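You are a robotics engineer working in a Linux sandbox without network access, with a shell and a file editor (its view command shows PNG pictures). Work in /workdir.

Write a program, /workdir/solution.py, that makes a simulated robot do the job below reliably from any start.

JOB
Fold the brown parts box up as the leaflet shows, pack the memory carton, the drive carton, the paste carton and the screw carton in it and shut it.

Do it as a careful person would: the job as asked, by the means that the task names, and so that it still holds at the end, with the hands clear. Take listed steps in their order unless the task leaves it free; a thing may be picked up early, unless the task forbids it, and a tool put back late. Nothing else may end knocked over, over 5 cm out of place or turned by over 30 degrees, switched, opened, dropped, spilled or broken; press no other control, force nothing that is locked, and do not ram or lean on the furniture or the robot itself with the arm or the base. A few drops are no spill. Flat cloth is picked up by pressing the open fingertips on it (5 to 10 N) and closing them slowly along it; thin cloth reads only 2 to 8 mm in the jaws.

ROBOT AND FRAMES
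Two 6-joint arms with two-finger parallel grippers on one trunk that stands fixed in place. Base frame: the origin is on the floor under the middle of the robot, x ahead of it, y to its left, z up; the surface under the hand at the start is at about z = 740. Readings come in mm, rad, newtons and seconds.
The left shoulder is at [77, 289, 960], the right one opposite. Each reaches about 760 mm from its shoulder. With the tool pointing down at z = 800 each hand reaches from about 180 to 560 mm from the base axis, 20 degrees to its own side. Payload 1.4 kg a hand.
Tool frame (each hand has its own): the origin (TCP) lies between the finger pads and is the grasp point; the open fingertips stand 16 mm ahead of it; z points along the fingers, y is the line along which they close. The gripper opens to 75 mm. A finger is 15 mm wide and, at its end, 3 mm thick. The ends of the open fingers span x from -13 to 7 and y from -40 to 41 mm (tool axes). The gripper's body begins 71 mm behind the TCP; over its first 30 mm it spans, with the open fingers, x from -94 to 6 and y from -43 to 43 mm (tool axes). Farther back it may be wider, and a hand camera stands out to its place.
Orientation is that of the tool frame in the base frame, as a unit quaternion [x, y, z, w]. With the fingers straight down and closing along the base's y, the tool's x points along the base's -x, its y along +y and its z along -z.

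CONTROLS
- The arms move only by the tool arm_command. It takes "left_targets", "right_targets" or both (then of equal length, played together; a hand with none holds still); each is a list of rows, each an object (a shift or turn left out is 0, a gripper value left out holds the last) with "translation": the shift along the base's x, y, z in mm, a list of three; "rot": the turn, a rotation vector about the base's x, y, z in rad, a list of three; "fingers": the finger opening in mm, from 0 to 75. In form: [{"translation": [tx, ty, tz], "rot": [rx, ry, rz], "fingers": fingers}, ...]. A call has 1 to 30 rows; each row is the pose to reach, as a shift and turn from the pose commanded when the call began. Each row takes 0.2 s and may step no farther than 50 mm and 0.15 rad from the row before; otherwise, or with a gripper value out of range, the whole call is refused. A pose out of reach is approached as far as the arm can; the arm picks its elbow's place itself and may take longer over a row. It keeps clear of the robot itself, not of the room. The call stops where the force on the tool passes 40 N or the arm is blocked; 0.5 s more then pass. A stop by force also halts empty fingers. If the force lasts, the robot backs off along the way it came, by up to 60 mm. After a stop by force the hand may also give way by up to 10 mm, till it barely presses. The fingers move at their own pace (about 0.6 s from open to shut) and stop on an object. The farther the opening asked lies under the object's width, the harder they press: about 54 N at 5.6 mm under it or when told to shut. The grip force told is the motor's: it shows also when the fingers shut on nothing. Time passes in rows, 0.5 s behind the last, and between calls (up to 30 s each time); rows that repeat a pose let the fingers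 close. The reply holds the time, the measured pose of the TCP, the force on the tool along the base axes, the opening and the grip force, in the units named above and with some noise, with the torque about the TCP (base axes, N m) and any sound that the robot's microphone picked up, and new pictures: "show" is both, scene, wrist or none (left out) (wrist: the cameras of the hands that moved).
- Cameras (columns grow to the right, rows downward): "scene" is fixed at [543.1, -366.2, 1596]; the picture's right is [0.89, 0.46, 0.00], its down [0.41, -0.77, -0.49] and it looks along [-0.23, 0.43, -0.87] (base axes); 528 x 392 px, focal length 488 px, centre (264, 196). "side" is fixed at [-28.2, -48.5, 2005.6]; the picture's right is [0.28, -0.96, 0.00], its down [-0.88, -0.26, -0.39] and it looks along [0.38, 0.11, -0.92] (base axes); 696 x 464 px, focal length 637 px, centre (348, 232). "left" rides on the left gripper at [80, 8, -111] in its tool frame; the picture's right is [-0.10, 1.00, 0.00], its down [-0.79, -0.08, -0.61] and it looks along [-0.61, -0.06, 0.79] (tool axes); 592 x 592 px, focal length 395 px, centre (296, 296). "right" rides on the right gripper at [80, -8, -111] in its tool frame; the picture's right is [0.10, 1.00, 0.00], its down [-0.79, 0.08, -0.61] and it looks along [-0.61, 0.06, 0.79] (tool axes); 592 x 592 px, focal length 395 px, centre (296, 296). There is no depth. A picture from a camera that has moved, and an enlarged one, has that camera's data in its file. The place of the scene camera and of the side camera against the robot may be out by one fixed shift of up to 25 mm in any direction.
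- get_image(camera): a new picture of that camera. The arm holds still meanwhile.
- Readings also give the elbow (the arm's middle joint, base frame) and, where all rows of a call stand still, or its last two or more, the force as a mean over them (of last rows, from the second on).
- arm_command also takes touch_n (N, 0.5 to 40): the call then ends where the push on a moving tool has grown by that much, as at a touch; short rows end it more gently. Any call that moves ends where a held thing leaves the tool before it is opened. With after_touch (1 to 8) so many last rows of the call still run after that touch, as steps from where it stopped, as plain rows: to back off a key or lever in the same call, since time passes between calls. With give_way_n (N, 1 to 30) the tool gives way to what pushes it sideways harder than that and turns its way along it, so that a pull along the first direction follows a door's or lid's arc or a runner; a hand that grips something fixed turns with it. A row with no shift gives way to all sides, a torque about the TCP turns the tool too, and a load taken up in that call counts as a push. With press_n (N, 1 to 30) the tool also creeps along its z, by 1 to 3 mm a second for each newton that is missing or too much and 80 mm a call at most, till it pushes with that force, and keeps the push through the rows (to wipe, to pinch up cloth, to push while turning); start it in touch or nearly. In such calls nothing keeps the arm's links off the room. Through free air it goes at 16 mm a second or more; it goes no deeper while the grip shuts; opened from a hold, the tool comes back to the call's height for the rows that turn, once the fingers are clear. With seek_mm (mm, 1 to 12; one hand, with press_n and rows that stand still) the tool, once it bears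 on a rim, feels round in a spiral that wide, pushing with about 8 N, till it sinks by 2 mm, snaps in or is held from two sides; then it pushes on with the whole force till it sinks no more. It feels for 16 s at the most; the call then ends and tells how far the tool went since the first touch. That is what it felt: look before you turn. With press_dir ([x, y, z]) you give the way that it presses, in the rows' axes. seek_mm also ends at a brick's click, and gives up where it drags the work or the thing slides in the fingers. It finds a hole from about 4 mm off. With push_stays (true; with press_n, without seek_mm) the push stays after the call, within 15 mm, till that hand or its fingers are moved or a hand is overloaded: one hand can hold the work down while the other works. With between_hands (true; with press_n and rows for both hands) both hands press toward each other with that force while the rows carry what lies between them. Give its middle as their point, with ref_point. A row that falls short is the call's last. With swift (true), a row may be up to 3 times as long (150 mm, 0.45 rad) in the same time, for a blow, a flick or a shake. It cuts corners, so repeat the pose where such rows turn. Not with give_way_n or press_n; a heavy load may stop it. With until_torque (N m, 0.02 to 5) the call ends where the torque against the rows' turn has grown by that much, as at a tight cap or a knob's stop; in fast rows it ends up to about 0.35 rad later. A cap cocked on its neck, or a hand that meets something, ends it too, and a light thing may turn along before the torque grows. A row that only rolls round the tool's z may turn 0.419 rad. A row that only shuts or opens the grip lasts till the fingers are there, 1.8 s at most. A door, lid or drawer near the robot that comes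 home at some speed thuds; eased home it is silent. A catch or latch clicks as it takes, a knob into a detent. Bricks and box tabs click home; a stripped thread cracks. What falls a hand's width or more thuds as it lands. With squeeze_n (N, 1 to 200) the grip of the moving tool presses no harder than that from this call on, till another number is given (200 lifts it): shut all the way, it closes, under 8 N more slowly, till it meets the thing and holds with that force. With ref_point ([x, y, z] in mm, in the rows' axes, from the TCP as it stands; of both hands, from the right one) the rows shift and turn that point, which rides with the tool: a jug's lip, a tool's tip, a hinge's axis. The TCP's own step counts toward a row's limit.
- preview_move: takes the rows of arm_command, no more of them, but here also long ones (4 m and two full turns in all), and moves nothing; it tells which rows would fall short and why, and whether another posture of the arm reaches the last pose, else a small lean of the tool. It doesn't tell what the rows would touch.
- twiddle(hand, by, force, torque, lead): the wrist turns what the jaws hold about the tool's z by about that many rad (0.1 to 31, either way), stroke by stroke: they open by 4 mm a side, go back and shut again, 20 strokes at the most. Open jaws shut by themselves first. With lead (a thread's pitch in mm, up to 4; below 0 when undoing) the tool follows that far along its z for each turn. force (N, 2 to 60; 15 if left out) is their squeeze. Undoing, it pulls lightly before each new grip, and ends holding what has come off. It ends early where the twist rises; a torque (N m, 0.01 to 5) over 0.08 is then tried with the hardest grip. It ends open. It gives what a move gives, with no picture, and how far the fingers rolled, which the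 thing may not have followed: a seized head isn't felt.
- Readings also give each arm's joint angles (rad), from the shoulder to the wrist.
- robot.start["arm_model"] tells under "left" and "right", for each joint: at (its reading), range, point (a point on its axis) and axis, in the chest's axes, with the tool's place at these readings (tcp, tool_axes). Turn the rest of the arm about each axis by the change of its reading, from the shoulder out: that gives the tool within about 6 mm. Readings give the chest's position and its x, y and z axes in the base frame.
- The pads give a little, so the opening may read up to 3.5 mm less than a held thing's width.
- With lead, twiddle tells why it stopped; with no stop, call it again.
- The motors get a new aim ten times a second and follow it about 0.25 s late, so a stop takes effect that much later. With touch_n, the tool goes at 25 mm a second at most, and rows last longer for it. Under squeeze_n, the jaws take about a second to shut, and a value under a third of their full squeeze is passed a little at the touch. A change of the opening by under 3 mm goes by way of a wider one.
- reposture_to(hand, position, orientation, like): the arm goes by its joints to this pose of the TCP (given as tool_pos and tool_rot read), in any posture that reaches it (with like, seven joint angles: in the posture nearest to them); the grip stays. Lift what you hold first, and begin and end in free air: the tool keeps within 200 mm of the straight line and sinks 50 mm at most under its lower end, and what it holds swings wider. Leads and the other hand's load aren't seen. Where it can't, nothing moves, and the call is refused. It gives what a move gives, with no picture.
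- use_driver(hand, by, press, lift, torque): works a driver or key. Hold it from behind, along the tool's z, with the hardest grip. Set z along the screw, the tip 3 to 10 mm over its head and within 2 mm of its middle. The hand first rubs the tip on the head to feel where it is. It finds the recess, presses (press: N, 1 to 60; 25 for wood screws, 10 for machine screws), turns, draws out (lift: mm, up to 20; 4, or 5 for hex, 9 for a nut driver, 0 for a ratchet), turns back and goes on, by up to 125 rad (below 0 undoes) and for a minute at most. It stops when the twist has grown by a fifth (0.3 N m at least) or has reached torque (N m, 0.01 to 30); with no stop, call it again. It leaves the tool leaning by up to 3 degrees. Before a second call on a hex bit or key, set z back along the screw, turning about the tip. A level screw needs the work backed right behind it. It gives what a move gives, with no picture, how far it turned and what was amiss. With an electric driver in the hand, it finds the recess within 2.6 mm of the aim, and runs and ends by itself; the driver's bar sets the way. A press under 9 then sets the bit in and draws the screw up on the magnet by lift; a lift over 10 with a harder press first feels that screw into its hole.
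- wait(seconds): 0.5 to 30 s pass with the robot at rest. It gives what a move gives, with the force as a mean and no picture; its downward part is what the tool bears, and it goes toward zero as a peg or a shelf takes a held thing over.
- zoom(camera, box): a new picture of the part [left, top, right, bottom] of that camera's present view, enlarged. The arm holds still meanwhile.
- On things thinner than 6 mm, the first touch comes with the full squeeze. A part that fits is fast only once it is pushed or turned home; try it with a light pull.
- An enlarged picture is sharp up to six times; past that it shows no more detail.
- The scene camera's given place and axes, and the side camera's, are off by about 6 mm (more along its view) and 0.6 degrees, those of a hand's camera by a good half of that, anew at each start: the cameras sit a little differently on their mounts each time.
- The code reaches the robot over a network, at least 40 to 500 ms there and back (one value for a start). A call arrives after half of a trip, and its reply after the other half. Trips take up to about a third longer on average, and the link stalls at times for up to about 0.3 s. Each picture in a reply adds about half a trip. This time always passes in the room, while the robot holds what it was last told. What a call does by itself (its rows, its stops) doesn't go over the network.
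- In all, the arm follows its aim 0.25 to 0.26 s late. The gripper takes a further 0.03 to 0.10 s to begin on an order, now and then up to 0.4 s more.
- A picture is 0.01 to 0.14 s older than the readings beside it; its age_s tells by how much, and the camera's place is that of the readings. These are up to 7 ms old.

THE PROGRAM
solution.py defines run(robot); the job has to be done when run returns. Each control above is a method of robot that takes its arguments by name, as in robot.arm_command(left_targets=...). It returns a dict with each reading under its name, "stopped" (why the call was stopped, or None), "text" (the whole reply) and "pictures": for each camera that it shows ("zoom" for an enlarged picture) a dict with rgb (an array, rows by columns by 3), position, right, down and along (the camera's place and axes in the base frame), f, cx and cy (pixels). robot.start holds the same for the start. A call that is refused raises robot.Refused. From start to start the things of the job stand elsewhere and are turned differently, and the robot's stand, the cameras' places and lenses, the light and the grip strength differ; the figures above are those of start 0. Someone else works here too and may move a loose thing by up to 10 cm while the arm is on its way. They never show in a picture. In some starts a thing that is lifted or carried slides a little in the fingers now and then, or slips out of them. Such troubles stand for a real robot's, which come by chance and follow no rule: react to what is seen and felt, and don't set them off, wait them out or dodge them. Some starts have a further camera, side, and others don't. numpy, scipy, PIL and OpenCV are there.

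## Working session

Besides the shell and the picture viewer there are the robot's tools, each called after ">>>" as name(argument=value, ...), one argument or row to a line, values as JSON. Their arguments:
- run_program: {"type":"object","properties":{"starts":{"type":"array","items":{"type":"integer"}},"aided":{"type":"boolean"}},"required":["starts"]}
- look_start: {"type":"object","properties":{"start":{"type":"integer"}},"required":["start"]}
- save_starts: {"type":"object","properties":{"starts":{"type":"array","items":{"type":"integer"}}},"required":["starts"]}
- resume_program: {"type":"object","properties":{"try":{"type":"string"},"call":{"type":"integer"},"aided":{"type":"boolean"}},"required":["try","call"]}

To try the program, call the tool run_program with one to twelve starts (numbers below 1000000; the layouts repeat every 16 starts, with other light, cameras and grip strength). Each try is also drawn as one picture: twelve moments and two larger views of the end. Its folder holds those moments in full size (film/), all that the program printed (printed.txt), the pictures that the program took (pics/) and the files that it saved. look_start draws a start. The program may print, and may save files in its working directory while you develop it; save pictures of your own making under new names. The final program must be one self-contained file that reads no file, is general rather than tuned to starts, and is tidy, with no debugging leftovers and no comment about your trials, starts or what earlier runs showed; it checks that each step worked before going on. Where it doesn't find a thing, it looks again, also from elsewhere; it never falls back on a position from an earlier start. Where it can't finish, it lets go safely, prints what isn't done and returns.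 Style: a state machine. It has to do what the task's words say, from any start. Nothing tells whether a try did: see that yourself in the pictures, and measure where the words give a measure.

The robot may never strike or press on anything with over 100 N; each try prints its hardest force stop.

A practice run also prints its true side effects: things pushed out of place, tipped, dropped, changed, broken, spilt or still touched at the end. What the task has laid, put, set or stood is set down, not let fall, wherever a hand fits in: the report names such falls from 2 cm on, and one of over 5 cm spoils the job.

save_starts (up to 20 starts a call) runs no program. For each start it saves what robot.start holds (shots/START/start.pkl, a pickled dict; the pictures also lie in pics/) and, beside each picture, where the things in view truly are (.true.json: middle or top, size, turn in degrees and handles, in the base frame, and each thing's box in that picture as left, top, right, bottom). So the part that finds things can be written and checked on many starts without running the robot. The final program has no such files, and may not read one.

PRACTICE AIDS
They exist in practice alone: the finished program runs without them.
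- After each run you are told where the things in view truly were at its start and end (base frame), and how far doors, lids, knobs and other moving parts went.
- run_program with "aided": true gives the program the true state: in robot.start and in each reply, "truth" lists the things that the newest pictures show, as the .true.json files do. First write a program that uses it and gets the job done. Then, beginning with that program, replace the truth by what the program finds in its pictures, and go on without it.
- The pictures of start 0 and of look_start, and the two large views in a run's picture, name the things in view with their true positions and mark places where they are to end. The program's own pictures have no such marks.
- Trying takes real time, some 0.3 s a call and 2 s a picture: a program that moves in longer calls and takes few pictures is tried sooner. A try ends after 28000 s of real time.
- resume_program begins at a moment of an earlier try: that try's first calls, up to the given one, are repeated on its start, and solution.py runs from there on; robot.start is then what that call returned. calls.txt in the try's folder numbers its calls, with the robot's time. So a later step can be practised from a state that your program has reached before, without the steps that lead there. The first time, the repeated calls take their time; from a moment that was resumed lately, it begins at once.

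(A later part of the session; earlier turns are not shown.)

```bash
cd /workdir && cat src/a_geometry.py src/b_arm.py
```

```text
"""Fold the brown parts box, pack the four cartons in it and shut it.

Lengths are in mm and angles in degrees, except joint angles and rotation vectors (rad).
A pose is a 4 x 4 matrix. "World" is the base frame with the table top at z = TABLE_Z.
"""
import math
import re
from collections import deque, namedtuple
from contextlib import contextmanager, suppress
from copy import copy
from functools import lru_cache, partial
from itertools import combinations, islice, product

import cv2
import numpy as np
from scipy.spatial import cKDTree
from scipy.spatial.transform import Rotation

TABLE_Z = 740.0
TIP = 16.0  # the fingertips stand this far ahead of the TCP
FINGERTIPS = (0.0, 0.0, TIP)
FULL_GRIP = 200
HANDS = ("left", "right")
OTHER = {"left": "right", "right": "left"}
X, Y, Z = np.eye(3)
DOWN = np.diag([-1.0, 1.0, -1.0])


class Trouble(Exception):
    """A step could not be done or did not have its effect."""


# ---------------------------------------------------------------- geometry

def vec(*values):
    return np.array(values, float)


def unit(v):
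    v = np.asarray(v, float)
    return v / (np.linalg.norm(v, axis=-1, keepdims=True) + 1e-12)


def sind(angle):
    return np.sin(np.radians(angle))


def cosd(angle):
    return np.cos(np.radians(angle))


def shift_between(place, other):
    """The change of x, y and yaw from one place to another, for a thing that looks the same turned by half a turn."""
    return vec(*(other - place)[:2], (other[2] - place[2] + 90) % 180 - 90)


def from_rotvec(v):
    return cv2.Rodrigues(np.array(v, float))[0]


def to_rotvec(rot):
    return Rotation.from_matrix(rot).as_rotvec()


def angle_of(m):
    return math.degrees(math.acos(max(-1.0, min(1.0, (np.trace(m[:3, :3]) - 1) / 2))))


def turn(axis, angle):
    return from_rotvec(unit(axis) * np.radians(angle))


def pose(position=(0, 0, 0), rot=np.eye(3)):
    m = np.eye(4)
    m[:3, :3] = rot
    m[:3, 3] = position
    return m


def inverse(m):
    return pose(-m[:3, :3].T @ m[:3, 3], m[:3, :3].T)


def apply(m, points):
    return np.asarray(points, float) @ m[:3, :3].T + m[:3, 3]


def about(point, rot):
    """The pose that turns space by rot about a point."""
    point = np.asarray(point, float)
    return pose(point - rot @ point, rot)


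def nudge(six):
    """A pose from a shift and a rotation vector in degrees."""
    return pose(six[:3], from_rotvec(np.radians(six[3:6])))


def six_of(m):
    return np.r_[m[:3, 3], np.degrees(cv2.Rodrigues(m[:3, :3])[0].ravel())]


def on_table(x, y, yaw):
    return pose((x, y, TABLE_Z), turn(Z, yaw))


def heading(v):
    return float(np.degrees(np.arctan2(v[1], v[0])))


def level(angle):
    """The level unit vector of a heading."""
    return vec(cosd(angle), sind(angle), 0)


def blend(a, b, share):
    rot = from_rotvec(share * to_rotvec(b[:3, :3] @ a[:3, :3].T)) @ a[:3, :3]
    return pose(a[:3, 3] + share * (b[:3, 3] - a[:3, 3]), rot)


def attitude(yaw, lean=0.0, toward=0.0):
    """Fingers down, turned by yaw, then leant so that they point toward a heading."""
    return turn(vec(sind(toward), -cosd(toward), 0), lean) @ turn(Z, yaw) @ DOWN


def astride(outward, camera, lean=0.0, inward=0.0):
    """Fingers that close along the heading outward, with the camera to its left (1) or right (-1).

    They point toward the camera's side by lean, and against the heading by inward.
    """
    return turn(level(outward + 90), inward) @ attitude(outward - 90 * camera, lean, outward + 90 * camera)


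def tip_at(point, rot, spot=FINGERTIPS):
    """The tool pose that puts a spot of the tool (by default the fingertips) on a point."""
    return pose(np.asarray(point, float) - rot @ np.asarray(spot, float), rot)


def block(xs, ys, zs):
    return np.array([(x, y, z) for x in xs for y in ys for z in zs], float)


def first(candidates):
    return next(filter(None, candidates), None)


def jacobian(function, x, step=0.01):
    value = function(x)
    return value, np.array([(function(x + step * e) - value) / step for e in np.eye(len(x))]).T


# ---------------------------------------------------------------- arms

class Arm:
    """Kinematics of one arm, and how its true pose differs from the one that it reads."""

    JOINTS = [0, 1, 3, 4, 5, 6]
    # Spread of the errors: joint offsets, base shift, camera mount, sag under the arm's weight.
    SPREAD = vec(0.7, 0.7, 0.7, 3, 3, 3, 20, 20, 12, 3, 3, 6, 0.4, 0.4, 0.4, 0.5, 0.5, 0.5)
    STIFFNESS = vec(350, 400, 330, 13, 13.5, 9)  # of the joints, N m / rad
    SHOULDER, UPPER, FORE, CRANK, WRIST = 20.0, 264.0, 252.3, 0.2402, 73.9
    HAND = vec(44.0, 0.0, 166.3)  # the TCP as seen from the middle of the wrist
    WALL = 412.0  # the wrist goes no farther left than this, where the room's wall may be near

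    def __init__(self, side, start):
        model = start["arm_model"][side]
        points = np.array(model["point"]) + start["chest position"]
        self.side = side
        self.base = np.round(vec(*points[0, :2], points[1, 2]))
        self.limits = np.array(model["range"])[self.JOINTS]
        self.errors = np.zeros(len(self.SPREAD))
        self.note(start)
        self.home = self.commanded = self.reading
        self.opening = self.width
        self.unsure = False  # a call that is cut short leaves the commanded pose a little in doubt
        self.mount = inverse(self.reading) @ camera_pose(start["pictures"][side])

    def note(self, reply):
        side = self.side
        self.reading = pose(reply[side + "_tool_pos"],
                            Rotation.from_quat(reply[side + "_tool_rot"]).as_matrix())
        self.force = np.array(reply[side + "_force"])
        self.width = reply[side + "_grip_width"]
        self.posture = list(reply[side + "_joint angles"])

    def skeleton(self, q):
        """The places of shoulder, elbow, wrist pitch and wrist, and the tool's pose."""
        out = vec(math.cos(q[0]), -math.sin(q[0]), 0)
        across = vec(-out[1], out[0], 0)
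        pitch = q[1] + q[2] + q[3]
        points = [self.base + self.SHOULDER * out]
        for length, angle in ((self.UPPER, q[1]), (self.FORE, q[1] + q[2] - self.CRANK), (self.WRIST, pitch)):
            link = math.sin(angle) * out + math.cos(angle) * Z
            points.append(points[-1] + length * link)
        x = math.cos(pitch) * out - math.sin(pitch) * Z
        y = math.sin(q[4]) * across + math.cos(q[4]) * link
        z = math.sin(q[4]) * link - math.cos(q[4]) * across
        rot = np.array([math.cos(q[5]) * x - math.sin(q[5]) * y, math.sin(q[5]) * x + math.cos(q[5]) * y, z]).T
        return np.array(points), pose(points[-1] + rot @ self.HAND, rot)

    def forward(self, q):
        return self.skeleton(q)[1]

    def joints(self, tool):
        """Joint angles for a tool pose; beyond its reach the arm is stretched out."""
        x, _, z = tool[:3, :3].T
        wrist = apply(tool, -self.HAND) - self.base
        out = unit(wrist * (1, 1, 0))
        pitch = math.atan2(z @ out, z[2]) % (2 * np.pi)
        ahead = wrist @ out - self.SHOULDER - self.WRIST * math.sin(pitch)
        up = wrist[2] - self.WRIST * math.cos(pitch)
        bend = (ahead ** 2 + up ** 2 - self.UPPER ** 2 - self.FORE ** 2) / (2 * self.UPPER * self.FORE)
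        bend = math.acos(max(-1.0, min(1.0, bend)))
        lift = math.atan2(ahead, up) - math.atan2(self.FORE * math.sin(bend),
                                                  self.UPPER + self.FORE * math.cos(bend))
        unrolled = math.cos(pitch) * out - math.sin(pitch) * Z
        return vec(-math.atan2(out[1], out[0]), lift, bend + self.CRANK, pitch - lift - bend - self.CRANK,
                   math.acos(max(-1.0, min(1.0, z[0] * out[1] - z[1] * out[0]))),
                   math.atan2(tool[:3, 1] @ unrolled, x @ unrolled))

    def offsets(self, q, errors):
        hand = (self.WRIST + 36 * math.sin(q[4])) * math.sin(q[1] + q[2] + q[3])
        fore = hand + self.FORE * math.sin(q[1] + q[2] - self.CRANK)
        levers = vec((fore + self.UPPER * math.sin(q[1])) / 400, fore / 300, hand / 150)
        return np.radians(errors[:6] + vec(0, *(errors[15:18] * levers), 0, 0))

    def true_pose(self, q, errors=None):
        """Where the tool truly is when the joints read q."""
        errors = self.errors if errors is None else errors
        return pose(errors[6:9]) @ self.forward(q + self.offsets(q, errors))

    def joints_for(self, target):
        """The joint readings that put the tool at a true pose."""
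        q = self.joints(pose(-self.errors[6:9]) @ target)
        return q - self.offsets(q - np.radians(self.errors[:6]), self.errors)

    def room(self, target):
        """How far the joints stay from their ends at a true pose; below 0 it is out of reach."""
        read = self.joints_for(target)
        both = np.array([read, read + self.offsets(read, self.errors)])
        return min((both - self.limits[:, 0]).min(), (self.limits[:, 1] - both).min(), both[:, 2].min() - 0.42,
                   (self.WALL - apply(target, -self.HAND)[1]) / 200)

    def slopes(self, q, spot):
        """How a spot of the tool moves with each joint."""
        return jacobian(lambda angles: apply(self.forward(angles), spot), q + self.offsets(q, self.errors), 1e-4)[1]

    def pushing(self, target, force, spot=FINGERTIPS):
        """The pose to ask for so that a spot of the tool, held up at target, pushes with a force."""
        q = self.joints_for(target)
        return self.true_pose(q + np.asarray(force, float) @ self.slopes(q, spot) / 1000 / self.STIFFNESS)

    @property
    def actual(self):
        return self.true_pose(self.joints(self.reading))

    @property
    def aim(self):
        return self.true_pose(self.joints(self.commanded))


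class Rig:
    """Moves the hands through true poses and takes the pictures."""

    def __init__(self, robot):
        self.robot = robot
        self.arms = {side: Arm(side, robot.start) for side in HANDS}
        self.scene = robot.start["pictures"]["scene"]
        self.clicks = 0

    def rows(self, ways, step, swing):
        """Cut ways into rows of (pose as read, opening). A waypoint is a pose, an opening or both."""
        arms = self.arms
        now = {side: (arms[side].aim, arms[side].opening) for side in ways}
        rows = {side: [] for side in ways}
        for index in range(max(map(len, ways.values()))):
            goals, count = {}, 1
            for side, way in ways.items():
                target, opening = now[side]
                point = way[index] if index < len(way) else ()
                for item in point if isinstance(point, tuple) else (point,):
                    if np.ndim(item):
                        target = item
                    else:
                        opening = float(item)
                goals[side] = target, opening
                change = inverse(now[side][0]) @ target
                count = max(count, np.linalg.norm(change[:3, 3]) / step, angle_of(change) / swing)
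            count = math.ceil(count - 1e-6)
            for side, (target, opening) in goals.items():
                for k in range(1, count + 1):
                    between = blend(now[side][0], target, k / count)
                    if arms[side].room(between) < min(0.0, arms[side].room(now[side][0]) - 1e-3):
                        raise Trouble(f"the {side} hand can't reach {np.round(target[:3, 3])}")
                    rows[side].append((arms[side].forward(arms[side].joints_for(between)), opening))
            now = goals
        return rows

    def move(self, ways, step=35.0, swing=7.5, rest=0, laden=False, **options):
        """Play the hands' ways together, and repeat the last row rest times.

        Card that springs off a finger ends a call as if a load were lost; unless the hand is
        laden, the move then goes on.
        """
        rows = self.rows(ways, step, swing)
        rows = {side: way + way[-1:] * rest for side, way in rows.items()}
        left = len(next(iter(rows.values())))
        standing = {side: (arm.commanded, arm.opening) for side, arm in self.arms.items()}
        while left:
            played, slipped = self.send({side: way[-left:][:30] for side, way in rows.items()}, options)
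            left -= played
            if slipped and laden:
                raise Trouble("the load left the fingers")
            if slipped:
                left = max(left, 1)
                rows = {side: rows.get(side, [standing[side]] * left) for side in HANDS}

    def send(self, rows, options):
        """One call. Returns how many rows were played, and whether something left the fingers."""
        call = dict(options)
        for side, way in rows.items():
            origin = self.arms[side].commanded
            if any(opening != self.arms[side].opening for _, opening in way):
                call.setdefault("squeeze_n", FULL_GRIP)
            call[side + "_targets"] = [
                {"translation": (target[:3, 3] - origin[:3, 3]).tolist(),
                 "rot": to_rotvec(target[:3, :3] @ origin[:3, :3].T).tolist(),
                 "fingers": float(np.clip(opening, 0, 75))} for target, opening in way]
        reply = self.robot.arm_command(**call)
        self.clicks += reply["text"].count("click")
        slip = re.search(r"row (\d+).*left the tool", reply["text"])
        whole = not reply["stopped"] and "out of reach" not in reply["text"]
        for side, arm in self.arms.items():
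            before = arm.reading
            arm.note(reply)
            if side in rows:
                arm.commanded, arm.opening = rows[side][-1]
            if reply["stopped"] or (side in rows and not whole):
                arm.commanded, arm.unsure = arm.reading if side in rows else before, True
        if not (whole or slip):
            raise Trouble(f"a move of the {' and '.join(rows)} hand was cut short")
        return min(len(way), int(slip[1]) if slip else 30), bool(slip)

    def settle(self, side):
        """In free air, make the commanded pose known again by naming it outright."""
        arm = self.arms[side]
        reply = self.robot.reposture_to(hand=side, position=arm.commanded[:3, 3].tolist(), like=arm.posture,
                                        orientation=Rotation.from_matrix(arm.commanded[:3, :3]).as_quat().tolist())
        arm.note(reply)
        arm.unsure = False

    def wait(self, seconds):
        reply = self.robot.wait(seconds=seconds)
        for arm in self.arms.values():
            arm.note(reply)

    def lift(self, side, height):
        """Ease off and go straight up from where the hand has got to."""
        now = self.arms[side].actual
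        self.move({side: [now, self.raised(side, now, height)]}, step=12)

    def raised(self, side, low, height):
        """A pose that much higher, leant outward as far as the arm needs to reach it."""
        arm, high = self.arms[side], pose(height * Z) @ low
        axis = np.cross(high[:3, 3] - arm.base, Z)
        for lean in sorted(range(-24, 40, 3), key=abs):
            leant = about(apply(high, FINGERTIPS), turn(axis, lean)) @ high
            if arm.room(leant) >= np.clip(arm.room(low), 0.01, 0.05):
                return leant
        return high

    def swing_way(self, side, begin, end):
        """Poses from one to another with the joints turning evenly, the tips no lower than the ends."""
        arm = self.arms[side]
        ends = arm.joints_for(begin), arm.joints_for(end)
        lowest = min(apply(begin, FINGERTIPS)[2], apply(end, FINGERTIPS)[2])
        for count in range(1, 90):
            way = [arm.true_pose(q) for q in np.linspace(*ends, count + 1)]
            changes = [inverse(a) @ b for a, b in zip(way, way[1:])]
            if all(np.linalg.norm(c[:3, 3]) < 33 and angle_of(c) < 7.4 for c in changes):
                break
        raised = [pose(Z * max(0.0, lowest - apply(p, FINGERTIPS)[2])) @ p for p in way]
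        return [a if arm.room(a) >= 0 else b for a, b in zip(raised, way)][1:]

    def travel(self, side, target, opening=None, height=75.0):
        """Rise to a height over the table, cross over and come down to a pose in free air."""
        arm = self.arms[side]
        begin, end = (self.raised(side, low, max(0.0, TABLE_Z + height - apply(low, FINGERTIPS)[2]))
                      for low in (arm.aim, target))
        opening = arm.opening if opening is None else opening
        way = [begin] + [(p, opening) for p in self.swing_way(side, begin, end)] + [target]
        self.move({side: way})

    def hand_view(self, side):
        arm = self.arms[side]
        picture = self.robot.get_image(camera=side)["pictures"][side]
        arm.reading = camera_pose(picture) @ inverse(arm.mount)
        view = View(picture, arm.actual @ arm.mount @ nudge(arm.errors[9:15]), side)
        view.hide_robot(self.arms)
        return view

    def scene_view(self, centre, size):
        """An enlarged part of the scene camera's picture, size high around a point."""
        where, whole = camera_pose(self.scene), vec(*self.scene["rgb"].shape[1::-1])
        pixel, depth = View(self.scene, where).project(centre)
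        half = whole / 2 * min(1.0, size * self.scene["f"] / depth / whole[1])
        pixel = np.clip(pixel, half, whole - half)
        box = [int(round(v)) for v in (*(pixel - half), *(pixel + half))]
        view = View(self.robot.zoom(camera="scene", box=box)["pictures"]["zoom"], where)
        view.hide_robot(self.arms)
        return view
```

```bash
cd /workdir && cat src/d_box.py src/g_eyes.py
```

```text
# ---------------------------------------------------------------- the box

CARD = 3.0  # thickness of the board


def mirrored(half):
    return half + [(-u, v) for u, v in reversed(half)]


def die_cut():
    """The panels as name: (parent, point on the crease, axis that folds it up, outline).

    The box frame has its origin under the middle of the floor, x toward the right side and
    y toward the lid.
    """
    panels = {
        "floor": (None, None, None, mirrored([(86.7, -71.5), (86.7, 71.5)])),
        "front wall": ("floor", (0, -71.5), -X, mirrored([(86.2, -120.5), (86.2, -71.5)])),
        "wall top": ("front wall", (0, -120.5), -X, mirrored([(82.5, -127.5), (82.5, -120.5)])),
        "inner wall": ("wall top", (0, -127.5), -X, mirrored(
            [(29, -172.7), (31, -175.8), (63, -175.8), (65, -172.7), (80.5, -172.7), (82.5, -127.5)])),
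        "back wall": ("floor", (0, 71.5), X, mirrored([(86.4, 71.5), (86.4, 121)])),
        "lid": ("back wall", (0, 121), X, mirrored([(81.5, 121), (81.5, 253)])),
        "lid flap": ("lid", (0, 253), X, mirrored([(76.5, 253), (65.5, 294)])),
    }
    for side, s in (("left", -1), ("right", 1)):
        ear = [(89.5, 68), (134, 68), (134, 104.5), (123.5, 125), (89.5, 125)]
        wing = [(81.5, 128), (92, 131), (101, 138.5), (113, 153), (122.5, 173), (122.5, 231), (81.5, 246)]
        for name, parent, crease, axis, outline in (
                ("side", "floor", (86.7, 0), -s * Y, [(86.7, -68), (135.5, -68), (135.5, 68), (86.7, 68)]),
                ("front ear", side + " side", (0, -68), -X, [(u, -v) for u, v in reversed(ear)]),
                ("back ear", side + " side", (0, 68), X, ear),
                ("lid wing", "lid", (81.5, 0), -s * Y, wing)):
            panels[f"{side} {name}"] = (parent, (s * crease[0], crease[1]), axis,
                                        [(s * u, v) for u, v in outline[::s]])
    return panels


PANELS = die_cut()
ROLLED = {"front wall": 90.0, "wall top": 81.0, "inner wall": 98.0}
SHUT = {"back wall": 88.0, "lid": 92.0, "lid flap": 87.0}
SLOTS = [[(a, -62), (b, -62), (b, -66.5), (a, -66.5)] for a, b in ((29, 65.5), (-65.5, -29))]


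def borne_by(name):
    """A panel and all those that hang on it."""
    return [name] + [other for child, panel in PANELS.items() if panel[0] == name for other in borne_by(child)]


def cut_edges(spacing=4.0):
    """Points along the blank's cut edges: place, outward normal and panel of each."""
    points, normals, owners = [], [], []
    for name, (_, _, _, outline) in PANELS.items():
        creases = [(vec(*at), axis[:2]) for other, (parent, at, axis, _) in PANELS.items()
                   if parent and name in (other, parent)]
        for ring in [outline] + (SLOTS if name == "floor" else []):
            for a, b in zip(np.array(ring, float), np.roll(np.array(ring, float), -1, 0)):
                length, along = np.linalg.norm(b - a), unit(b - a)
                out = vec(along[1], -along[0])
                if length < 8 or any(abs(out @ axis) + abs((a - at) @ out) < 0.01 for at, axis in creases):
                    continue
                for distance in np.linspace(3, length - 3, max(2, int(length / spacing))):
                    points.append((*(a + distance * along), 0))
                    normals.append((*out, 0))
                    owners.append(name)
    return np.array(points), np.array(normals), np.array(owners)


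EDGE_POINTS, EDGE_NORMALS, EDGE_OWNERS = cut_edges()


def panel_poses(angles):
    """For each panel, the pose that takes its points on the flat blank into the box frame.

    Where "tipped" is 1, the box lies on its back wall instead of its floor.
    """
    tilt = angles.get("tipped", 0) * angles.get("back wall", 0.0)
    poses = {"floor": about((*PANELS["back wall"][1], CARD / 2), turn(-X, tilt))}
    for name, (parent, crease, axis, _) in PANELS.items():
        if parent:
            fold = from_rotvec(axis * np.radians(angles.get(name, 0.0)))
            poses[name] = poses[parent] @ about((*crease, CARD / 2), fold)
    return poses


def panel_map():
    """A picture of the flat blank, at two cells to the mm, that holds each panel's number."""
    picture = np.full((1024, 600), -1, np.int8)
    for number, (_, _, _, outline) in enumerate(PANELS.values()):
        cv2.fillPoly(picture, [np.round(2 * np.array(outline) + (300, 400)).astype(np.int32)], number)
    return picture


PANEL_MAP = panel_map()


def panel_at(points):
    """The numbers of the panels under points of the flat blank, or -1."""
    return PANEL_MAP[np.clip(2 * points[..., 1] + 400.5, 0, 1023).astype(int),
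                     np.clip(2 * points[..., 0] + 300.5, 0, 599).astype(int)]


def on_panel(name, points):
    return panel_at(points) == list(PANELS).index(name)


class Box:
    """Where the box is (x, y, yaw), and how far each of its creases is bent."""

    def __init__(self):
        self.place = None
        self.bench = None  # where it has to be for the present work
        self.angles = {name: 0.0 for name in [*PANELS, "tipped"] if name != "floor"}
        self.loose = set()  # the panels that may have moved since they lay flat
        self.locked = False

    @property
    def pose(self):
        return on_table(*self.place)

    @property
    def tipped(self):
        return bool(self.angles["tipped"])

    @property
    def curl(self):
        """How far the inner wall is turned against the front wall."""
        return self.angles["wall top"] + self.angles["inner wall"]

    @property
    def gape(self):
        """How far the lid is from lying level on the box."""
        return 180 - self.angles["back wall"] - self.angles["lid"]

    def lock(self):
        """With the tabs in their slots, the front wall and the sides can't move any more."""
        fixed = {name: 90.0 for name in PANELS if "front" in name or "side" in name}
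        fixed.update(ROLLED)
        self.angles.update(fixed)
        self.loose -= set(fixed)
        self.locked = True

    def corners(self):
        """For each panel, the corners of its outline in the box frame."""
        return {name: apply(panel, [(u, v, CARD / 2) for u, v in PANELS[name][3]])
                for name, panel in panel_poses(self.angles).items()}

    def cloud(self):
        """Points all over the panels, in the box frame."""
        flat = block(np.arange(-135, 136, 3), np.arange(-174, 295, 3), (CARD / 2,))
        return np.concatenate([apply(panel, flat[on_panel(name, flat)]) for name, panel in panel_poses(self.angles).items()])

    def has(self, place):
        """Whether a place on the table is on the box's floor."""
        return bool(on_panel("floor", apply(inverse(self.pose), (*place[:2], TABLE_Z))))

    def is_at_bench(self, slack=1.0):
        return bool((np.abs(self.place - self.bench) < slack * vec(6, 9, 3)).all())

    def clearance(self, side):
        """The height at which a hand passes over the box. The right one stays in front of the lid."""
        return max(75.0, *(corners[:, 2].max() + 24 for name, corners in self.corners().items()
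                           if side == "left" or "lid" not in name))


def match_blank(view, centre, reach, yaws, cell=4.0):
    """Where the flat blank's outline fits a picture best: (score, x, y, yaw)."""
    half = int(330 / cell)
    span = np.arange(-half - int(reach / cell), half + int(reach / cell) + 1) * cell
    brown, seen = view.from_above(view.brown, centre[0] + span, centre[1] + span, TABLE_Z + CARD)
    brown = cv2.GaussianBlur(np.clip(brown, -0.1, 0.3), (0, 0), 1.5)
    seen = cv2.erode(seen.astype(np.uint8), np.ones((5, 5), np.uint8))
    slope = np.dstack([cv2.Sobel(brown, cv2.CV_32F, 1, 0), cv2.Sobel(brown, cv2.CV_32F, 0, 1)])
    slope *= seen[..., None]
    best = (-np.inf,)
    for yaw in yaws:
        shape = np.zeros((2 * half + 1,) * 2, np.float32)
        for _, _, _, outline in PANELS.values():
            corners = np.array(outline) @ turn(Z, yaw)[:2, :2].T / cell + half
            cv2.fillPoly(shape, [np.round(corners).astype(np.int32)], 1.0)
        pattern = np.dstack([cv2.Sobel(shape, cv2.CV_32F, 1, 0), cv2.Sobel(shape, cv2.CV_32F, 0, 1)])
        _, score, _, (column, row) = cv2.minMaxLoc(cv2.matchTemplate(slope, pattern, cv2.TM_CCORR))
        best = max(best, (score, centre[0] + span[column + half], centre[1] + span[row + half], yaw))
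    return best


def sight_blank(view, guess, searches=(24, 16, 12, 8, 6, 4, 4)):
    """Fit the flat blank's edges. Returns its pose in the camera's frame, the weight matrix of
    that pose (for a nudge of the camera) and how many edge points agree with it."""
    seen = inverse(view.pose) @ guess
    for search in searches:
        points = EDGE_POINTS.copy()
        points[((inverse(seen)[:3, 3] - points) * EDGE_NORMALS).sum(1) < 0, 2] = CARD
        local = apply(seen, points)
        pixels, depth = view.project_local(local)
        along = view.project_local(apply(seen, points + np.cross(EDGE_NORMALS, Z)))[0] - pixels
        across = unit(np.c_[along[:, 1], -along[:, 0]])
        steps = np.arange(-search - 1, search + 1.1, 0.5)
        profile = view.sample(view.brown, pixels[:, None] + steps[:, None] * across[:, None])
        drop, steps = profile[:, :-4] - profile[:, 4:], steps[2:-2]
        pick = (drop * (1 - 0.4 * np.abs(steps) / search)).argmax(1)
        found = pixels + across * steps[pick, None]
        use = ((depth > 30) & (drop[np.arange(len(pick)), pick] > 0.06)
               & (view.sample(view.clear, found, cv2.BORDER_CONSTANT) > 0))
        if use.sum() < 20:
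            return seen, np.zeros((6, 6)), 0

        def misses(six):
            moved = view.project_local(apply(nudge(six), local[use]))[0]
            return ((moved - found[use]) * across[use]).sum(1)

        six = np.zeros(6)
        for _ in range(5):
            miss, slope = jacobian(misses, six)
            weighted = slope.T / (1 + (6 * miss / search) ** 2)
            six -= np.linalg.solve(weighted @ slope + 0.02 * np.eye(6), weighted @ miss)
        seen = nudge(six) @ seen
    good = np.abs(miss) < 1.2
    spread = 4 * np.linalg.inv(slope[good].T @ slope[good] + 1e-4 * np.eye(6))
    spread += np.diag(vec(0.8, 0.8, 0.8, 0.2, 0.2, 0.2) ** 2)
    return seen, np.linalg.cholesky(np.linalg.inv(spread)).T, int(good.sum())


def finger_peaks(width):
    """The points of the two fingers that stand highest in the hand's picture."""
    return block((4.5,), (-width / 2 - 2, width / 2 + 2), (17.0,))


def sight_fingers(arm, views):
    """The rays to the open fingers' peaks, which stay dark in all pictures, or None."""
    light = np.max([view.smooth[..., 0] for view in views], axis=0)
    view, peaks = views[0], []
    expected = view.project_local(apply(inverse(arm.mount), finger_peaks(arm.width)))[0]
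    for pixel in expected:
        corner = np.round(pixel - (45, 40)).astype(int)
        patch = light[corner[1]:corner[1] + 85, corner[0]:corner[0] + 90]
        behind, finger = np.median(patch[:40]), np.percentile(patch[-12:], 6)
        dark = (patch < 0.45 * behind + 0.55 * finger).astype(np.uint8)
        _, labels, stats, _ = cv2.connectedComponentsWithStats(dark)
        if behind < 1.4 * finger or len(stats) < 2:
            return None
        rows, columns = np.nonzero(labels == 1 + stats[1:, cv2.CC_STAT_AREA].argmax())
        peaks.append(corner + vec(columns[rows <= rows.min() + 2].mean(), rows.min() - 0.5))
    shifts = peaks - expected
    if np.abs(shifts).max() > 34 or (np.abs(shifts[0] - shifts[1]) > (36, 7)).any():
        return None
    return (peaks - view.centre) / view.f


def calibrate(arms, sightings, fingers, place):
    """Find both arms' errors from what the hands saw. Returns the flat blank's place, and how
    far each sighting is from agreeing with it."""
    count = len(Arm.SPREAD)

    def split(x):
        return {side: x[3 + i * count:3 + (i + 1) * count] * Arm.SPREAD for i, side in enumerate(HANDS)}

    def misses(x):
        errors, blank, out = split(x), on_table(*x[:3]), [x[3:], (x[:3] - place) / 100]
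        for side, arm in arms.items():
            out.append((arm.true_pose(arm.joints(arm.home), errors[side]) - arm.home)[:3, 3] / 5)
        for side, width, rays in fingers:
            peaks = apply(inverse(arms[side].mount @ nudge(errors[side][9:15])), finger_peaks(width))
            out.append((peaks[:, :2] / peaks[:, 2:] - rays).ravel() / vec(0.002, 0.005, 0.002, 0.005))
        for side, q, seen, weight in sightings:
            arm, error = arms[side], errors[side]
            gap = inverse(arm.true_pose(q, error) @ arm.mount @ nudge(error[9:15])) @ blank @ inverse(seen)
            out.append(weight @ six_of(gap))
        return np.concatenate(out)

    x = np.concatenate([place] + [arms[side].errors / Arm.SPREAD for side in HANDS])
    skip = len(x) + 6 + 4 * len(fingers)
    for tolerance in (100, 10, 4, 4):
        miss, slope = jacobian(misses, x)
        size = np.linalg.norm(miss[skip:].reshape(-1, 6), axis=1)
        weighted = slope.T * np.r_[np.ones(skip), np.repeat(1 / (1 + (size / tolerance) ** 2), 6)]
        x = x - np.linalg.solve(weighted @ slope, weighted @ miss)
    for side, errors in split(x).items():
        arms[side].errors = errors
    return x[:3], size


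# ---------------------------------------------------------------- looking

def view_pose(target, toward, tilt, distance):
    """A tool pose whose camera sees a point, clear of the fingers, along a heading and tilt."""
    sight = level(toward) * sind(tilt) - Z * cosd(tilt)
    return tip_at(target - distance * sight, attitude(toward, tilt - 20, toward), (80, 0, -111))


class Eyes:
    """Finds the arms' errors, and keeps track of the box."""

    # Places over the flat blank, and attitudes, from which each hand looks at it.
    STATIONS = {
        "left": (((-90, 20, 200), (0, 0, 0)), ((-20, 30, 150), (-70, 0, 0)), ((0, -50, 110), (-20, 25, -60)),
                 ((-40, 60, 150), (50, 0, 0)), ((10, 90, 110), (10, 25, 20)), ((0, -40, 70), (-60, 10, 180)),
                 ((-70, -40, 70), (-80, 15, -90))),
        "right": (((-70, -100, 150), (30, 15, 60)), ((0, -130, 110), (90, 15, 90)), ((-30, -60, 110), (0, 30, 70)),
                  ((20, -60, 120), (60, 35, 50)), ((-20, -140, 80), (70, 15, 20)), ((30, -110, 80), (140, 25, 70))),
    }
    LOOKOUTS = {"left": view_pose(vec(415, 160, TABLE_Z), -42, 37, 420),
                "right": view_pose(vec(415, 130, TABLE_Z), 68, 52, 500)}

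    SURVEY = ((400, -220), (400, -50), (590, -30), (610, -210))  # together, views of these show all cartons

    def __init__(self, rig, box, table, cartons):
        self.rig, self.box, self.table, self.cartons = rig, box, table, cartons
        # For the lookouts and the scene camera, the true pose relative to the supposed one.
        self.fixes = {side: np.eye(4) for side in HANDS}
        self.fit = None  # of the last look

    def is_retired(self, side):
        return np.abs(self.rig.arms[side].aim - self.LOOKOUTS[side]).max() < 3

    def retire(self, side):
        """Bring a hand to its lookout, which is out of the other hand's way."""
        if not self.is_retired(side):
            self.rig.travel(side, self.LOOKOUTS[side], 0, self.box.clearance(side))
        if self.rig.arms[side].unsure:
            self.rig.settle(side)

    def stations(self, side, count):
        """That many poses over the flat blank, each drawn toward the lookout as far as the arm needs."""
        for point, angles in self.STATIONS[side][:count]:
            station = self.box.pose @ tip_at(point, attitude(*angles))
            if side == "right":
                station[1, 3] -= max(0.0, self.box.place[1] - FOLD_Y - 10)
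            nearer = (blend(station, self.LOOKOUTS[side], share) for share in np.arange(0, 0.7, 0.1))
            yield from [tool for tool in nearer if self.rig.arms[side].room(tool) > 0.03][:1]

    def calibrate(self, count, needs_fingers):
        """Look at the flat blank from that many stations a hand, and from the lookouts."""
        rig, box = self.rig, self.box
        sightings, fingers = [], []
        former_place, former_errors = box.place, [arm.errors for arm in rig.arms.values()]

        def sight(side, search):
            view, arm = rig.hand_view(side), rig.arms[side]
            guess = match_blank(view, box.place, 70, box.place[2] + np.arange(-10, 11, 2))[1:] if search else box.place
            seen, weight, agreeing = sight_blank(view, on_table(*guess))
            if agreeing > 80:
                sightings.append((side, arm.joints(arm.reading), seen, weight))
            box.place, misfits = calibrate(rig.arms, sightings, fingers, box.place)
            return view, agreeing > 80 and misfits[-1] < 6 and (misfits < 6).sum() > max(1.6 * count, len(misfits) - 3)

        for side, arm in rig.arms.items():
            views = []
            for station in self.stations(side, count):
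                rig.travel(side, station, 75)
                views.append(sight(side, len(views) < 2)[0])
            rays = sight_fingers(arm, views)
            if rays is not None:
                fingers.append((side, arm.width, rays))
            self.retire(side)
            sight(side, False)
        if not sight("left", False)[1] or needs_fingers and len(fingers) < 2:
            box.place = former_place
            for arm, errors in zip(rig.arms.values(), former_errors):
                arm.errors = errors
            raise Trouble("the views of the blank don't agree")
        self.fix_watchers()

    def watch(self, camera):
        """A view of the box from a hand at its lookout, or from the scene camera."""
        rig = self.rig
        view = rig.hand_view(camera) if camera in HANDS else rig.scene_view(apply(self.box.pose, (0, 50, 0)), 420)
        view.pose = view.pose @ self.fixes.get(camera, np.eye(4))
        return view

    def fix_watchers(self):
        """Make the lookouts and the scene camera agree about the flat blank."""
        box, self.fixes = self.box, {side: np.eye(4) for side in HANDS}
        for camera, shift, swing in (("left", 2, 0.5), ("right", 2, 0.5), ("scene", 15, 0.8)):
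            view = self.watch(camera)
            guess = match_blank(view, box.place, 4 * shift, box.place[2] + vec(-2, 0, 2))[1:]
            seen, weight, agreeing = sight_blank(view, on_table(*guess))
            if agreeing > 80 or camera in HANDS:
                sureness, prior = weight.T @ weight, np.diag(np.repeat((shift, swing), 3) ** -2.0)
                gap = six_of(inverse(view.pose) @ box.pose @ inverse(seen))
                self.fixes[camera] = nudge(np.linalg.solve(sureness + prior, sureness @ gap))

    def find_blank(self):
        for side in HANDS[::-1]:
            self.retire(side)
        self.box.place = vec(*match_blank(self.rig.hand_view("left"), (430, 200), 200, range(-45, 46, 3))[1:])

    def look(self, worked=()):
        """Clear the hands away and find the box anew, after some of its panels were worked on."""
        for side in HANDS[::-1]:
            self.retire(side)
        views = [self.watch(camera) for camera in self.fixes]
        stances = (0, 1) if "back wall" in worked and self.box.gape > 100 else (self.box.angles["tipped"],)
        fits = []
        for reach, swing in ((20, 8), (120, 30)):
            fits += [BoxFit(self.box, self.table, views, tipped).run(worked, reach, swing) for tipped in stances]
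            fit = max(fits, key=lambda other: other.quality)
            if fit.quality > 0.65 * (self.fit.quality if self.fit else 0.3):
                break
        if fit.quality < 0.15:
            raise Trouble("the box can't be made out")
        self.box.place, self.box.angles, self.fit = fit.place, dict(fit.angles), fit
        for carton in self.cartons:
            carton.follow_box(self.box)

    def confirm_box(self, side):
        """Make sure, with a hand that has stayed at its lookout, that the box is where it was last seen."""
        if self.is_retired(side) and not self.fit.still_holds(HANDS.index(side), self.watch(side)):
            raise Trouble("the box has been moved")

    def view_of(self, place, beyond=0):
        """Look down at a place on the table with the right hand, as steeply as it can."""
        arm, target = self.rig.arms["right"], vec(*place[:2], TABLE_Z)
        toward = heading(target - arm.base)
        stations = (view_pose(target + beyond * level(toward), toward, tilt, 380) for tilt in range(22, 70, 2))
        station = next((station for station in stations if arm.room(station) > 0.1), self.LOOKOUTS["right"])
        self.rig.travel("right", station, 0, self.box.clearance("right"))
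        return self.rig.hand_view("right")

    def spot(self, carton, place, view=None):
        """Look for a carton near a place: in a view, if one is given, and then from above."""
        view, more = copy(view or self.view_of(place, 30)), view is not None
        view.pose = pose(-CARD * Z * self.box.has(place)) @ view.pose
        found = carton.find([view], place, 130)
        carton.note_box(self.box)
        return found or more and self.spot(carton, place)

    def survey(self, aside=(0, 0)):
        """Look the table over for the cartons that aren't packed, and for free room."""
        views = [self.view_of(place) for place in [*np.add(self.SURVEY, aside), self.box.place[:2].clip(None, (450, 80))]]
        for carton in self.cartons:
            if not carton.is_packed():
                carton.find(views, vec(510, -80, 0), 310)
                carton.note_box(self.box)
        known = [carton.corners(carton.pose) for carton in self.cartons if carton.place is not None]
        self.table.chart(views, known + [apply(self.box.pose, corners) for corners in self.box.corners().values()])

    def find_lost_cartons(self):
        """If any carton's place is unknown, look for it, and again from other places."""
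        for aside in ((0, 0), (-50, -60), (45, 70), None):
            lost = [carton.name for carton in self.cartons if carton.place is None]
            if lost and aside is None:
                raise Trouble(f"the {' and the '.join(lost)} can't be seen")
            if lost:
                self.survey(aside)
```

```bash
cd /workdir && sed -n 118,150p src/h_fold.py; cat exp/aid.py src/dev.py build.sh sum.sh
```

```text
        for side in reversed(points):
            rig.lift(side, 15)

    def bring_to_bench(self):
        """One hand shifts the blank and two turn it; a locked front wall gives a handle for both."""
        box = self.box
        if box.locked and box.place[1] < FOLD_Y + 20:
            self.carry(box.tipped)
        elif abs(box.place[2]) < 3 or np.linalg.norm((box.place - box.bench)[:2]) > 30:
            self.slide((*box.bench[:2], box.place[2]), {"left": (0, 30)})
        else:
            front = -152 if box.angles["front wall"] + box.curl < 3 else -30
            self.slide(box.bench, {"left": (0, 175), "right": (0, front)})

    def pry(self, name):
        """Raise a flat panel's edge a little: one finger presses beside its crease while the other
        squeezes its edge, and the hand rolls."""
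        rig, arm, crease = self.rig, self.rig.arms["left"], CREASES[name]
        outward, opening = level(crease.outward), crease.width + 9
        # The arm gives way toward its shoulder, so for a panel on the far side the fingers start farther out and down.
        far = max(outward[0], 0)
        point, drop = vec(*crease.point, 0) - (7 - 2 * far) * outward, (1.85, 1.6, 2.1)[self.tries % 3] + 0.4 * far
        rot = max((astride(crease.outward, camera, 0, np.degrees(2.2 / opening)) for camera in (-1, 1)),
                  key=lambda rot: arm.room(self.at(point + outward * opening / 2, rot)))
        inner = -np.sign(rot[:, 1] @ outward)
        spot = (0, inner * (opening / 2 + 1.5), TIP)
        self.approach("left", self.at(point + 10 * Z, rot, spot), opening)
        rig.move({"left": [self.push("left", point, rot, -force * Z, spot) for force in (0, 0, 10, 23)]}, step=5)
        axis = self.box.pose[:3, :3] @ np.cross(outward, Z)
        for _ in range(3):
            # The outer fingertip has to hang beside the edge without bearing on the table.
            excess = inner * opening * arm.actual[2, 1] - drop
            if abs(excess) > 0.2:
def keep(spy,tag,views,**more):
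    D=[dict(jpg=cv2.imencode('.jpg',v.rgb,[1,96,cv2.IMWRITE_JPEG_SAMPLING_FACTOR,cv2.IMWRITE_JPEG_SAMPLING_FACTOR_444])[1],clear=cv2.imencode('.png',v.clear)[1],pose=v.pose,f=v.f,centre=v.centre,side=v.side) for v in views]
    pickle.dump(dict(views=D,truth=dict(spy.truth),fresh=set(spy.fresh),**more),open(f'd_{spy.n:04d}_{tag}.pkl','wb'))
def true_box(spy):
    t=spy.truth; b=t['brown parts box']
    a=[np.array(x['axis']) for k,x in t.items() if k in spy.fresh and k in('front wall','back wall','lid','wall top','lid flap','inner wall')]
    return vec(*b['centre'][:2],heading(a[0]*np.sign(a[0][0])) if a else b['yaw']),{k:t[k]['now'] for k in SHORT if k in t}
def show(ang): return ' '.join(f'{v}={ang[k]:.0f}' for k,v in SHORT.items() if abs(ang.get(k,0))>2)
def run(robot):
    cv2.setNumThreads(1)
    spy=Spy(robot); spy.quiet=True; aided='truth' in robot.start
    if STATE: j=load_state(spy); j.box.angles.setdefault('tipped',0)
    else: j=Job(spy); spy.rig=j.rig; j.off=np.zeros(3)
    spy.box=lambda:j.box.pose
    real_look=Eyes.look
    def look(e,worked=()):
        for h in HANDS[::-1]: e.retire(h)
        spy.fresh=set(); spy.quiet=True; before=(e.box.place.copy(),dict(e.box.angles))
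        if aided and worked: e.rig.scene_view(apply(e.box.pose,(70,100 if j.current>15 else 30,0)),230)
        t0=time.process_time(); real_look(e,worked); more=''; p=ang=None
        if aided:
            p,ang=true_box(spy)
            if j.current in(0,3): j.off=turn(Z,-p[2])@(e.box.place-p); log('off',j.off,*[a.errors for a in e.rig.arms.values()],*[six_of(f) for f in e.fixes.values()])
            p=p+turn(Z,p[2])@j.off; d=e.box.place-p
            more=' '.join([f"{SHORT[k]}~{v:.0f}" for k,v in ang.items() if k in spy.fresh and abs(e.box.angles[k]-v)>(2 if k in worked else 4.5)]+['@~'+_i(d)]*int(abs(d).max()>2.5))
        keep(spy,'box',e.fit.views,before=before,place=p,angles=ang,goal=j.goal,worked=worked,edge=j.table.edge,found=(e.box.place.copy(),dict(e.box.angles)))
        log(f"#{spy.n} {spy.clock:.0f}s",j.goal,'->',e.box.place,show(e.box.angles),f'q{e.fit.quality:.2f} t{time.process_time()-t0:.0f}',more)
    Eyes.look=look
    real_find=Carton.find
    def find(c,views,centre,reach):
        r=real_find(c,views,centre,reach); t=spy.truth.get(c.name)
        if len(views)==1 or c is j.cartons[-1]: keep(spy,'carton' if len(views)==1 else 'table',views,name=c.name,centre=centre,reach=reach,place=j.box.place.copy(),angles=dict(j.box.angles))
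        log(f' c#{spy.n}',c.name[:5],_i(c.place) if r else None,_i(c.size) if c.size[2]>21 else '',*(['true',_i(t['centre']+[t['yaw'],t['tilt']])] if t else [])); return r
    Carton.find=find
    for k in('transfer','drag'):
        def f(P,c,g,goal,k=k,real=getattr(Packer,k)):
            t=P.resting(goal)@g.pose; log(f" c#{spy.n} {k} {c.name[:5]} to {_i(goal)} y{heading(-t[:3,0]):.0f} l{np.degrees(np.arccos(-t[2,2])):.0f}"); real(P,c,g,goal)
        setattr(Packer,k,f)
    real_feel=Packer.feel
    def feel(P,*a): r=real_feel(P,*a); log(f' c felt {r:.1f}'); return r
    Packer.feel=feel
    mv=Rig.move
    def peek(h):
        if PEEK and PEEK in j.goal: cam='side' if 'side' in j.cams else 'scene'; spy.peek(cam,j.cams[cam],.7*apply(j.rig.arms[h].actual,FINGERTIPS)+.3*j.box.pose[:3,3],200)
    def move(r,ways,step=35.,**k):
        mv(r,ways,step,**k); spy.h=list(ways)[-1]
        if step<20 and __import__('sys')._getframe(1).f_code.co_name not in('holding','lift','slide'): peek(spy.h)
    Rig.move=move
    if not STATE: j.cams={k:{a:b for a,b in v.items() if a!='rgb'} for k,v in robot.start['pictures'].items()}
    att=Job.attempt
    def attempt(s,state):
        if STOP and STOP in state.goal: raise StopIteration
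        s.goal=state.goal; spy.quiet=s.current in(0,3); r=att(s,state); save_state(s,spy)
        if s.current==0: log(' c edge',s.table.edge,'bench',s.box.bench)
        return r
    Job.attempt=attempt
    globals()['print']=lambda *a,**k: __import__('builtins').print(*a,file=LOG,flush=True)
    try:
        if STATE: j.eyes.look()
        j.run()
    except StopIteration: pass
    except Exception: log(traceback.format_exc())
    log('mem',__import__('resource').getrusage(0).ru_maxrss//1000,'cpu',time.process_time())
# ---- development helpers
import pickle, base64, traceback, time
from scipy.optimize import nnls
np.set_printoptions(precision=1, suppress=True, linewidth=200)
LOG=open('log.txt','w')
def log(*a): print(*a,file=LOG,flush=True)
SHORT={'left side':'LS','right side':'RS','left front ear':'LF','right front ear':'RF','left back ear':'LB','right back ear':'RB','front wall':'FW','wall top':'WT','inner wall':'IW','back wall':'BW','lid':'LID','lid flap':'FL','left lid wing':'LW','right lid wing':'RW'}
def _cyl(a,b,r):
    z=unit(b-a);x=unit(np.cross(z,[.3,.5,.8]));y=np.cross(z,x);t=np.arange(10)*36
    c=r*(cosd(t)[:,None]*x+sind(t)[:,None]*y); return np.r_[a+c,b+c]
def _solids(a,q,w):
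    P,T=a.skeleton(q); g=gripper_solids(w); n=vec(math.sin(q[0]),math.cos(q[0]),0); d=unit(P[3]-P[2]); x5=-np.cross(n,d); p5=P[3]+39.5*x5
    return {'f1':apply(T,np.concatenate(g[:4])),'f2':apply(T,np.concatenate(g[4:8])),'body':apply(T,g[9]),
     'mot':_cyl(apply(T,(-44.5,0,-82)),apply(T,(-44.5,0,-190)),29),'j5':_cyl(p5-5*x5,p5+55*x5,32),'j4':_cyl(P[2]-35*n,P[2]+35*n,31),
     'br':np.r_[_cyl(p5-5*x5,p5+20*x5,30),_cyl(P[2]-30*n,P[2]+30*n,25)],'fore':_cyl(P[1],P[2],36),'cam':_cyl(apply(T,(-15,0,-112)),apply(T,(95,0,-118)),12)}
def _dist(A,B):
    M=np.r_[np.c_[A.T,-B.T],[np.r_[np.ones(len(A)),np.zeros(len(B))]*1e4],[np.r_[np.zeros(len(A)),np.ones(len(B))]*1e4]]; c=A.mean(0); M[:3,:len(A)]-=c[:,None]; M[:3,len(A):]+=c[:,None]
    return nnls(M,vec(0,0,0,1e4,1e4))[1]
def _gap(SA,SB):
    c=sorted((np.linalg.norm(A[:,None]-B[None],axis=2).min()-(100 if 'fore' in (a,b) else 0),a,b) for a,A in SA.items() for b,B in SB.items())[:24]
    return min((round(_dist(SA[a],SB[b])),a,b) for _,a,b in c)
def _felt(a,cmd,rd):
    q=a.joints(rd); w=1/vec(1,1.2,1,.1,.1,.05)
    return np.linalg.lstsq(a.slopes(q,FINGERTIPS).T/1000*w[:,None],(a.joints(cmd)-q)*a.STIFFNESS*w*vec(1,1,1,1,1,1),rcond=None)[0]
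def _i(v): return '('+','.join(f'{x:.0f}' for x in v)+')'
def _f(v): return '('+','.join(f'{x:.1f}' for x in v)+')'
class Spy:
    def __init__(s,robot): s.r=robot; s.start=robot.start; s.Refused=robot.Refused; s.n=0; s.clock=0; s.truth={}; s.rig=None; s.box=None; s.quiet=False; s.fresh=set()
    def __getattr__(s,name):
        def call(**kw):
            r=getattr(s.r,name)(**kw); s.n+=1; s.last=r; s.clock=r.get('clock',s.clock)
            if name=='arm_command':
                for h in HANDS:
                    if h+'_targets' in kw and s.rig and not s.quiet:
                        a=s.rig.arms[h]; w=kw[h+'_targets'][-1]; c=pose(a.commanded[:3,3]+w['translation'],from_rotvec(w['rot'])@a.commanded[:3,:3])
                        rd=pose(r[h+'_tool_pos'],Rotation.from_quat(r[h+'_tool_rot']).as_matrix())
                        t=apply(a.true_pose(a.joints(rd)),(0,0,TIP))
                        if s.box: t=apply(inverse(s.box()),t)
                        log(f" #{s.n} {r['clock']:.0f}s {h[0]} tip{_f(t)} lag{_i(rd[:3,3]-c[:3,3])} F{_i(r[h+'_force'])} g{r[h+'_grip_width']}/{r[h+'_grip_force']:.0f} dz{a.true_pose(a.joints(rd))[2,1]*r[h+'_grip_width']:.1f}")
                for l in r['text'].split('\n'):
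                    if not l.startswith(('clock','left_','right_','chest','left joints','right joints','hardest','stops so')): log(f'   !#{s.n}',l[:170])
            if r.get('pictures') and r.get('truth'):
                for t in r['truth']: s.truth[t['name'].replace('brown parts box ','')]=t; s.fresh.add(t['name'].replace('brown parts box ',''))
                now={t['name'][16:]:t['now'] for t in r['truth'] if 'now' in t}
                if not s.quiet: log(f' #{s.n} T',*[f"{v}={now[k]:.0f}" for k,v in SHORT.items() if abs(now.get(k,0))>1.5],*[_i(t['centre']+[t['yaw'],t['tilt']]) for t in r['truth'] if t['name']=='brown parts box'])
            return r
        return call
    def peek(s,cam,c,P,size):
        d=np.asarray(P,float)-c['position']; z=d@c['along']
        x=c['cx']+c['f']*(d@c['right'])/z; y=c['cy']+c['f']*(d@c['down'])/z; w=size*c['f']/z/2; hh=w*c['cy']/c['cx']
        r=s.zoom(camera=cam,box=[max(0,int(x-w)),max(0,int(y-hh)),int(min(2*c['cx'],x+w)),int(min(2*c['cy'],y+hh))])
        cv2.imwrite(f'p{s.n:03d}.jpg',r['pictures']['zoom']['rgb'][...,::-1]); return r
def save_state(job,spy):
    import zlib
    seen={}
    def plain(o):
        if o is spy: return ('spy',)
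        if type(o).__name__ in globals() and hasattr(o,'__dict__'):
            if id(o) in seen: return ('ref',id(o))
            seen[id(o)]=1; return ('obj',type(o).__name__,id(o),{k:None if k in('fit','mishaps') else plain(v) for k,v in o.__dict__.items() if not callable(v)})
        return {k:plain(v) for k,v in o.items()} if isinstance(o,dict) else [plain(v) for v in o] if isinstance(o,list) else o
    open(f'state_{spy.n}.pkl','wb').write(zlib.compress(pickle.dumps((plain(job),spy.n,spy.truth))))
def load_state(spy):
    import zlib
    made={}
    def build(o):
        if isinstance(o,tuple) and o and isinstance(o[0],str):
            if o[0]=='spy': return spy
            if o[0]=='ref': return made[o[1]]
            if o[0]=='obj':
                x=made[o[2]]=object.__new__(globals()[o[1]]); x.__dict__.update({k:build(v) for k,v in o[3].items()}); return x
        return {k:build(v) for k,v in o.items()} if isinstance(o,dict) else [build(v) for v in o] if isinstance(o,list) else o
    d,spy.n,spy.truth=pickle.loads(zlib.decompress(base64.b64decode(STATE))); job=build(d); spy.rig=job.rig; job.mishaps=Trouble,spy.Refused
    return job
#!/bin/bash
# build.sh experiment.py [state.pkl]
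cd /workdir
cat src/[a-z]_*.py src/dev.py > solution.py
if [ -n "$2" ]; then echo "STATE='$(base64 -w0 $2)'" >> solution.py; else echo "STATE=None" >> solution.py; fi
cat $1 >> solution.py
python3 -m py_compile solution.py
#!/bin/bash
# compact summary of a batch: sum.sh 069 [from call]
cd /workdir; python3 - $@ <<'P'
import sys,glob,re
first=int(sys.argv[2]) if len(sys.argv)>2 else 0
for r in sorted(glob.glob(f'runs/{sys.argv[1]}*/log.txt')):
    print('==',r.split('/')[1],end=' '); old={}; t=0; n=0; last=''; Q=[]
    for l in open(r):
        m=re.match(r'#(\d+) (\d+)s (.*) -> \[(.*?)\] (.*)',l)
        if m:
            n=int(m[1]); a=dict(x.split('=') for x in m[5].split() if '=' in x); p=[float(x) for x in m[4].split()]; tr=dict(x.split('~') for x in m[5].split() if '~' in x)
            ch=[f'{k}{a.get(k,0)}'+(f'~{tr[k]}' if k in tr else '') for k in {**a,**old,**tr} if k not in'p@t' and (abs(int(a.get(k,0))-int(old.get(k,0)))>3 or k in tr and abs(int(tr[k])-int(old.get('t',{}).get(k,999)))>2)]
            if max(abs(x-y)*w for x,y,w in zip(p,old.get('p',(0,0,0)),(1,1,2)))>4: ch.append('@%.0f,%.0f,%.0f'%tuple(p))
            if '@' in tr: ch.append('~'+tr['@'])
            old=dict(a,p=p,t=tr); t=m[2]; Q+=re.findall(r' q(\S+)',l)
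            if n>=first: print(f"{m[1]}{m[3][:2]}:{','.join(ch)}",end=' ')
        elif n>=first and (l.startswith(('While','Not done','The box','   !','mem')) or 'Error' in l):
            s=re.sub('While trying to .*?:','W:',l.strip())[:80 if l[0]!='N' else 40]
            if s[-30:]!=last: print('['+s+']',end=' ')
            last=s[-30:]
    print(t,'s q',min(Q,default=0),max(Q,default=0))
P
```

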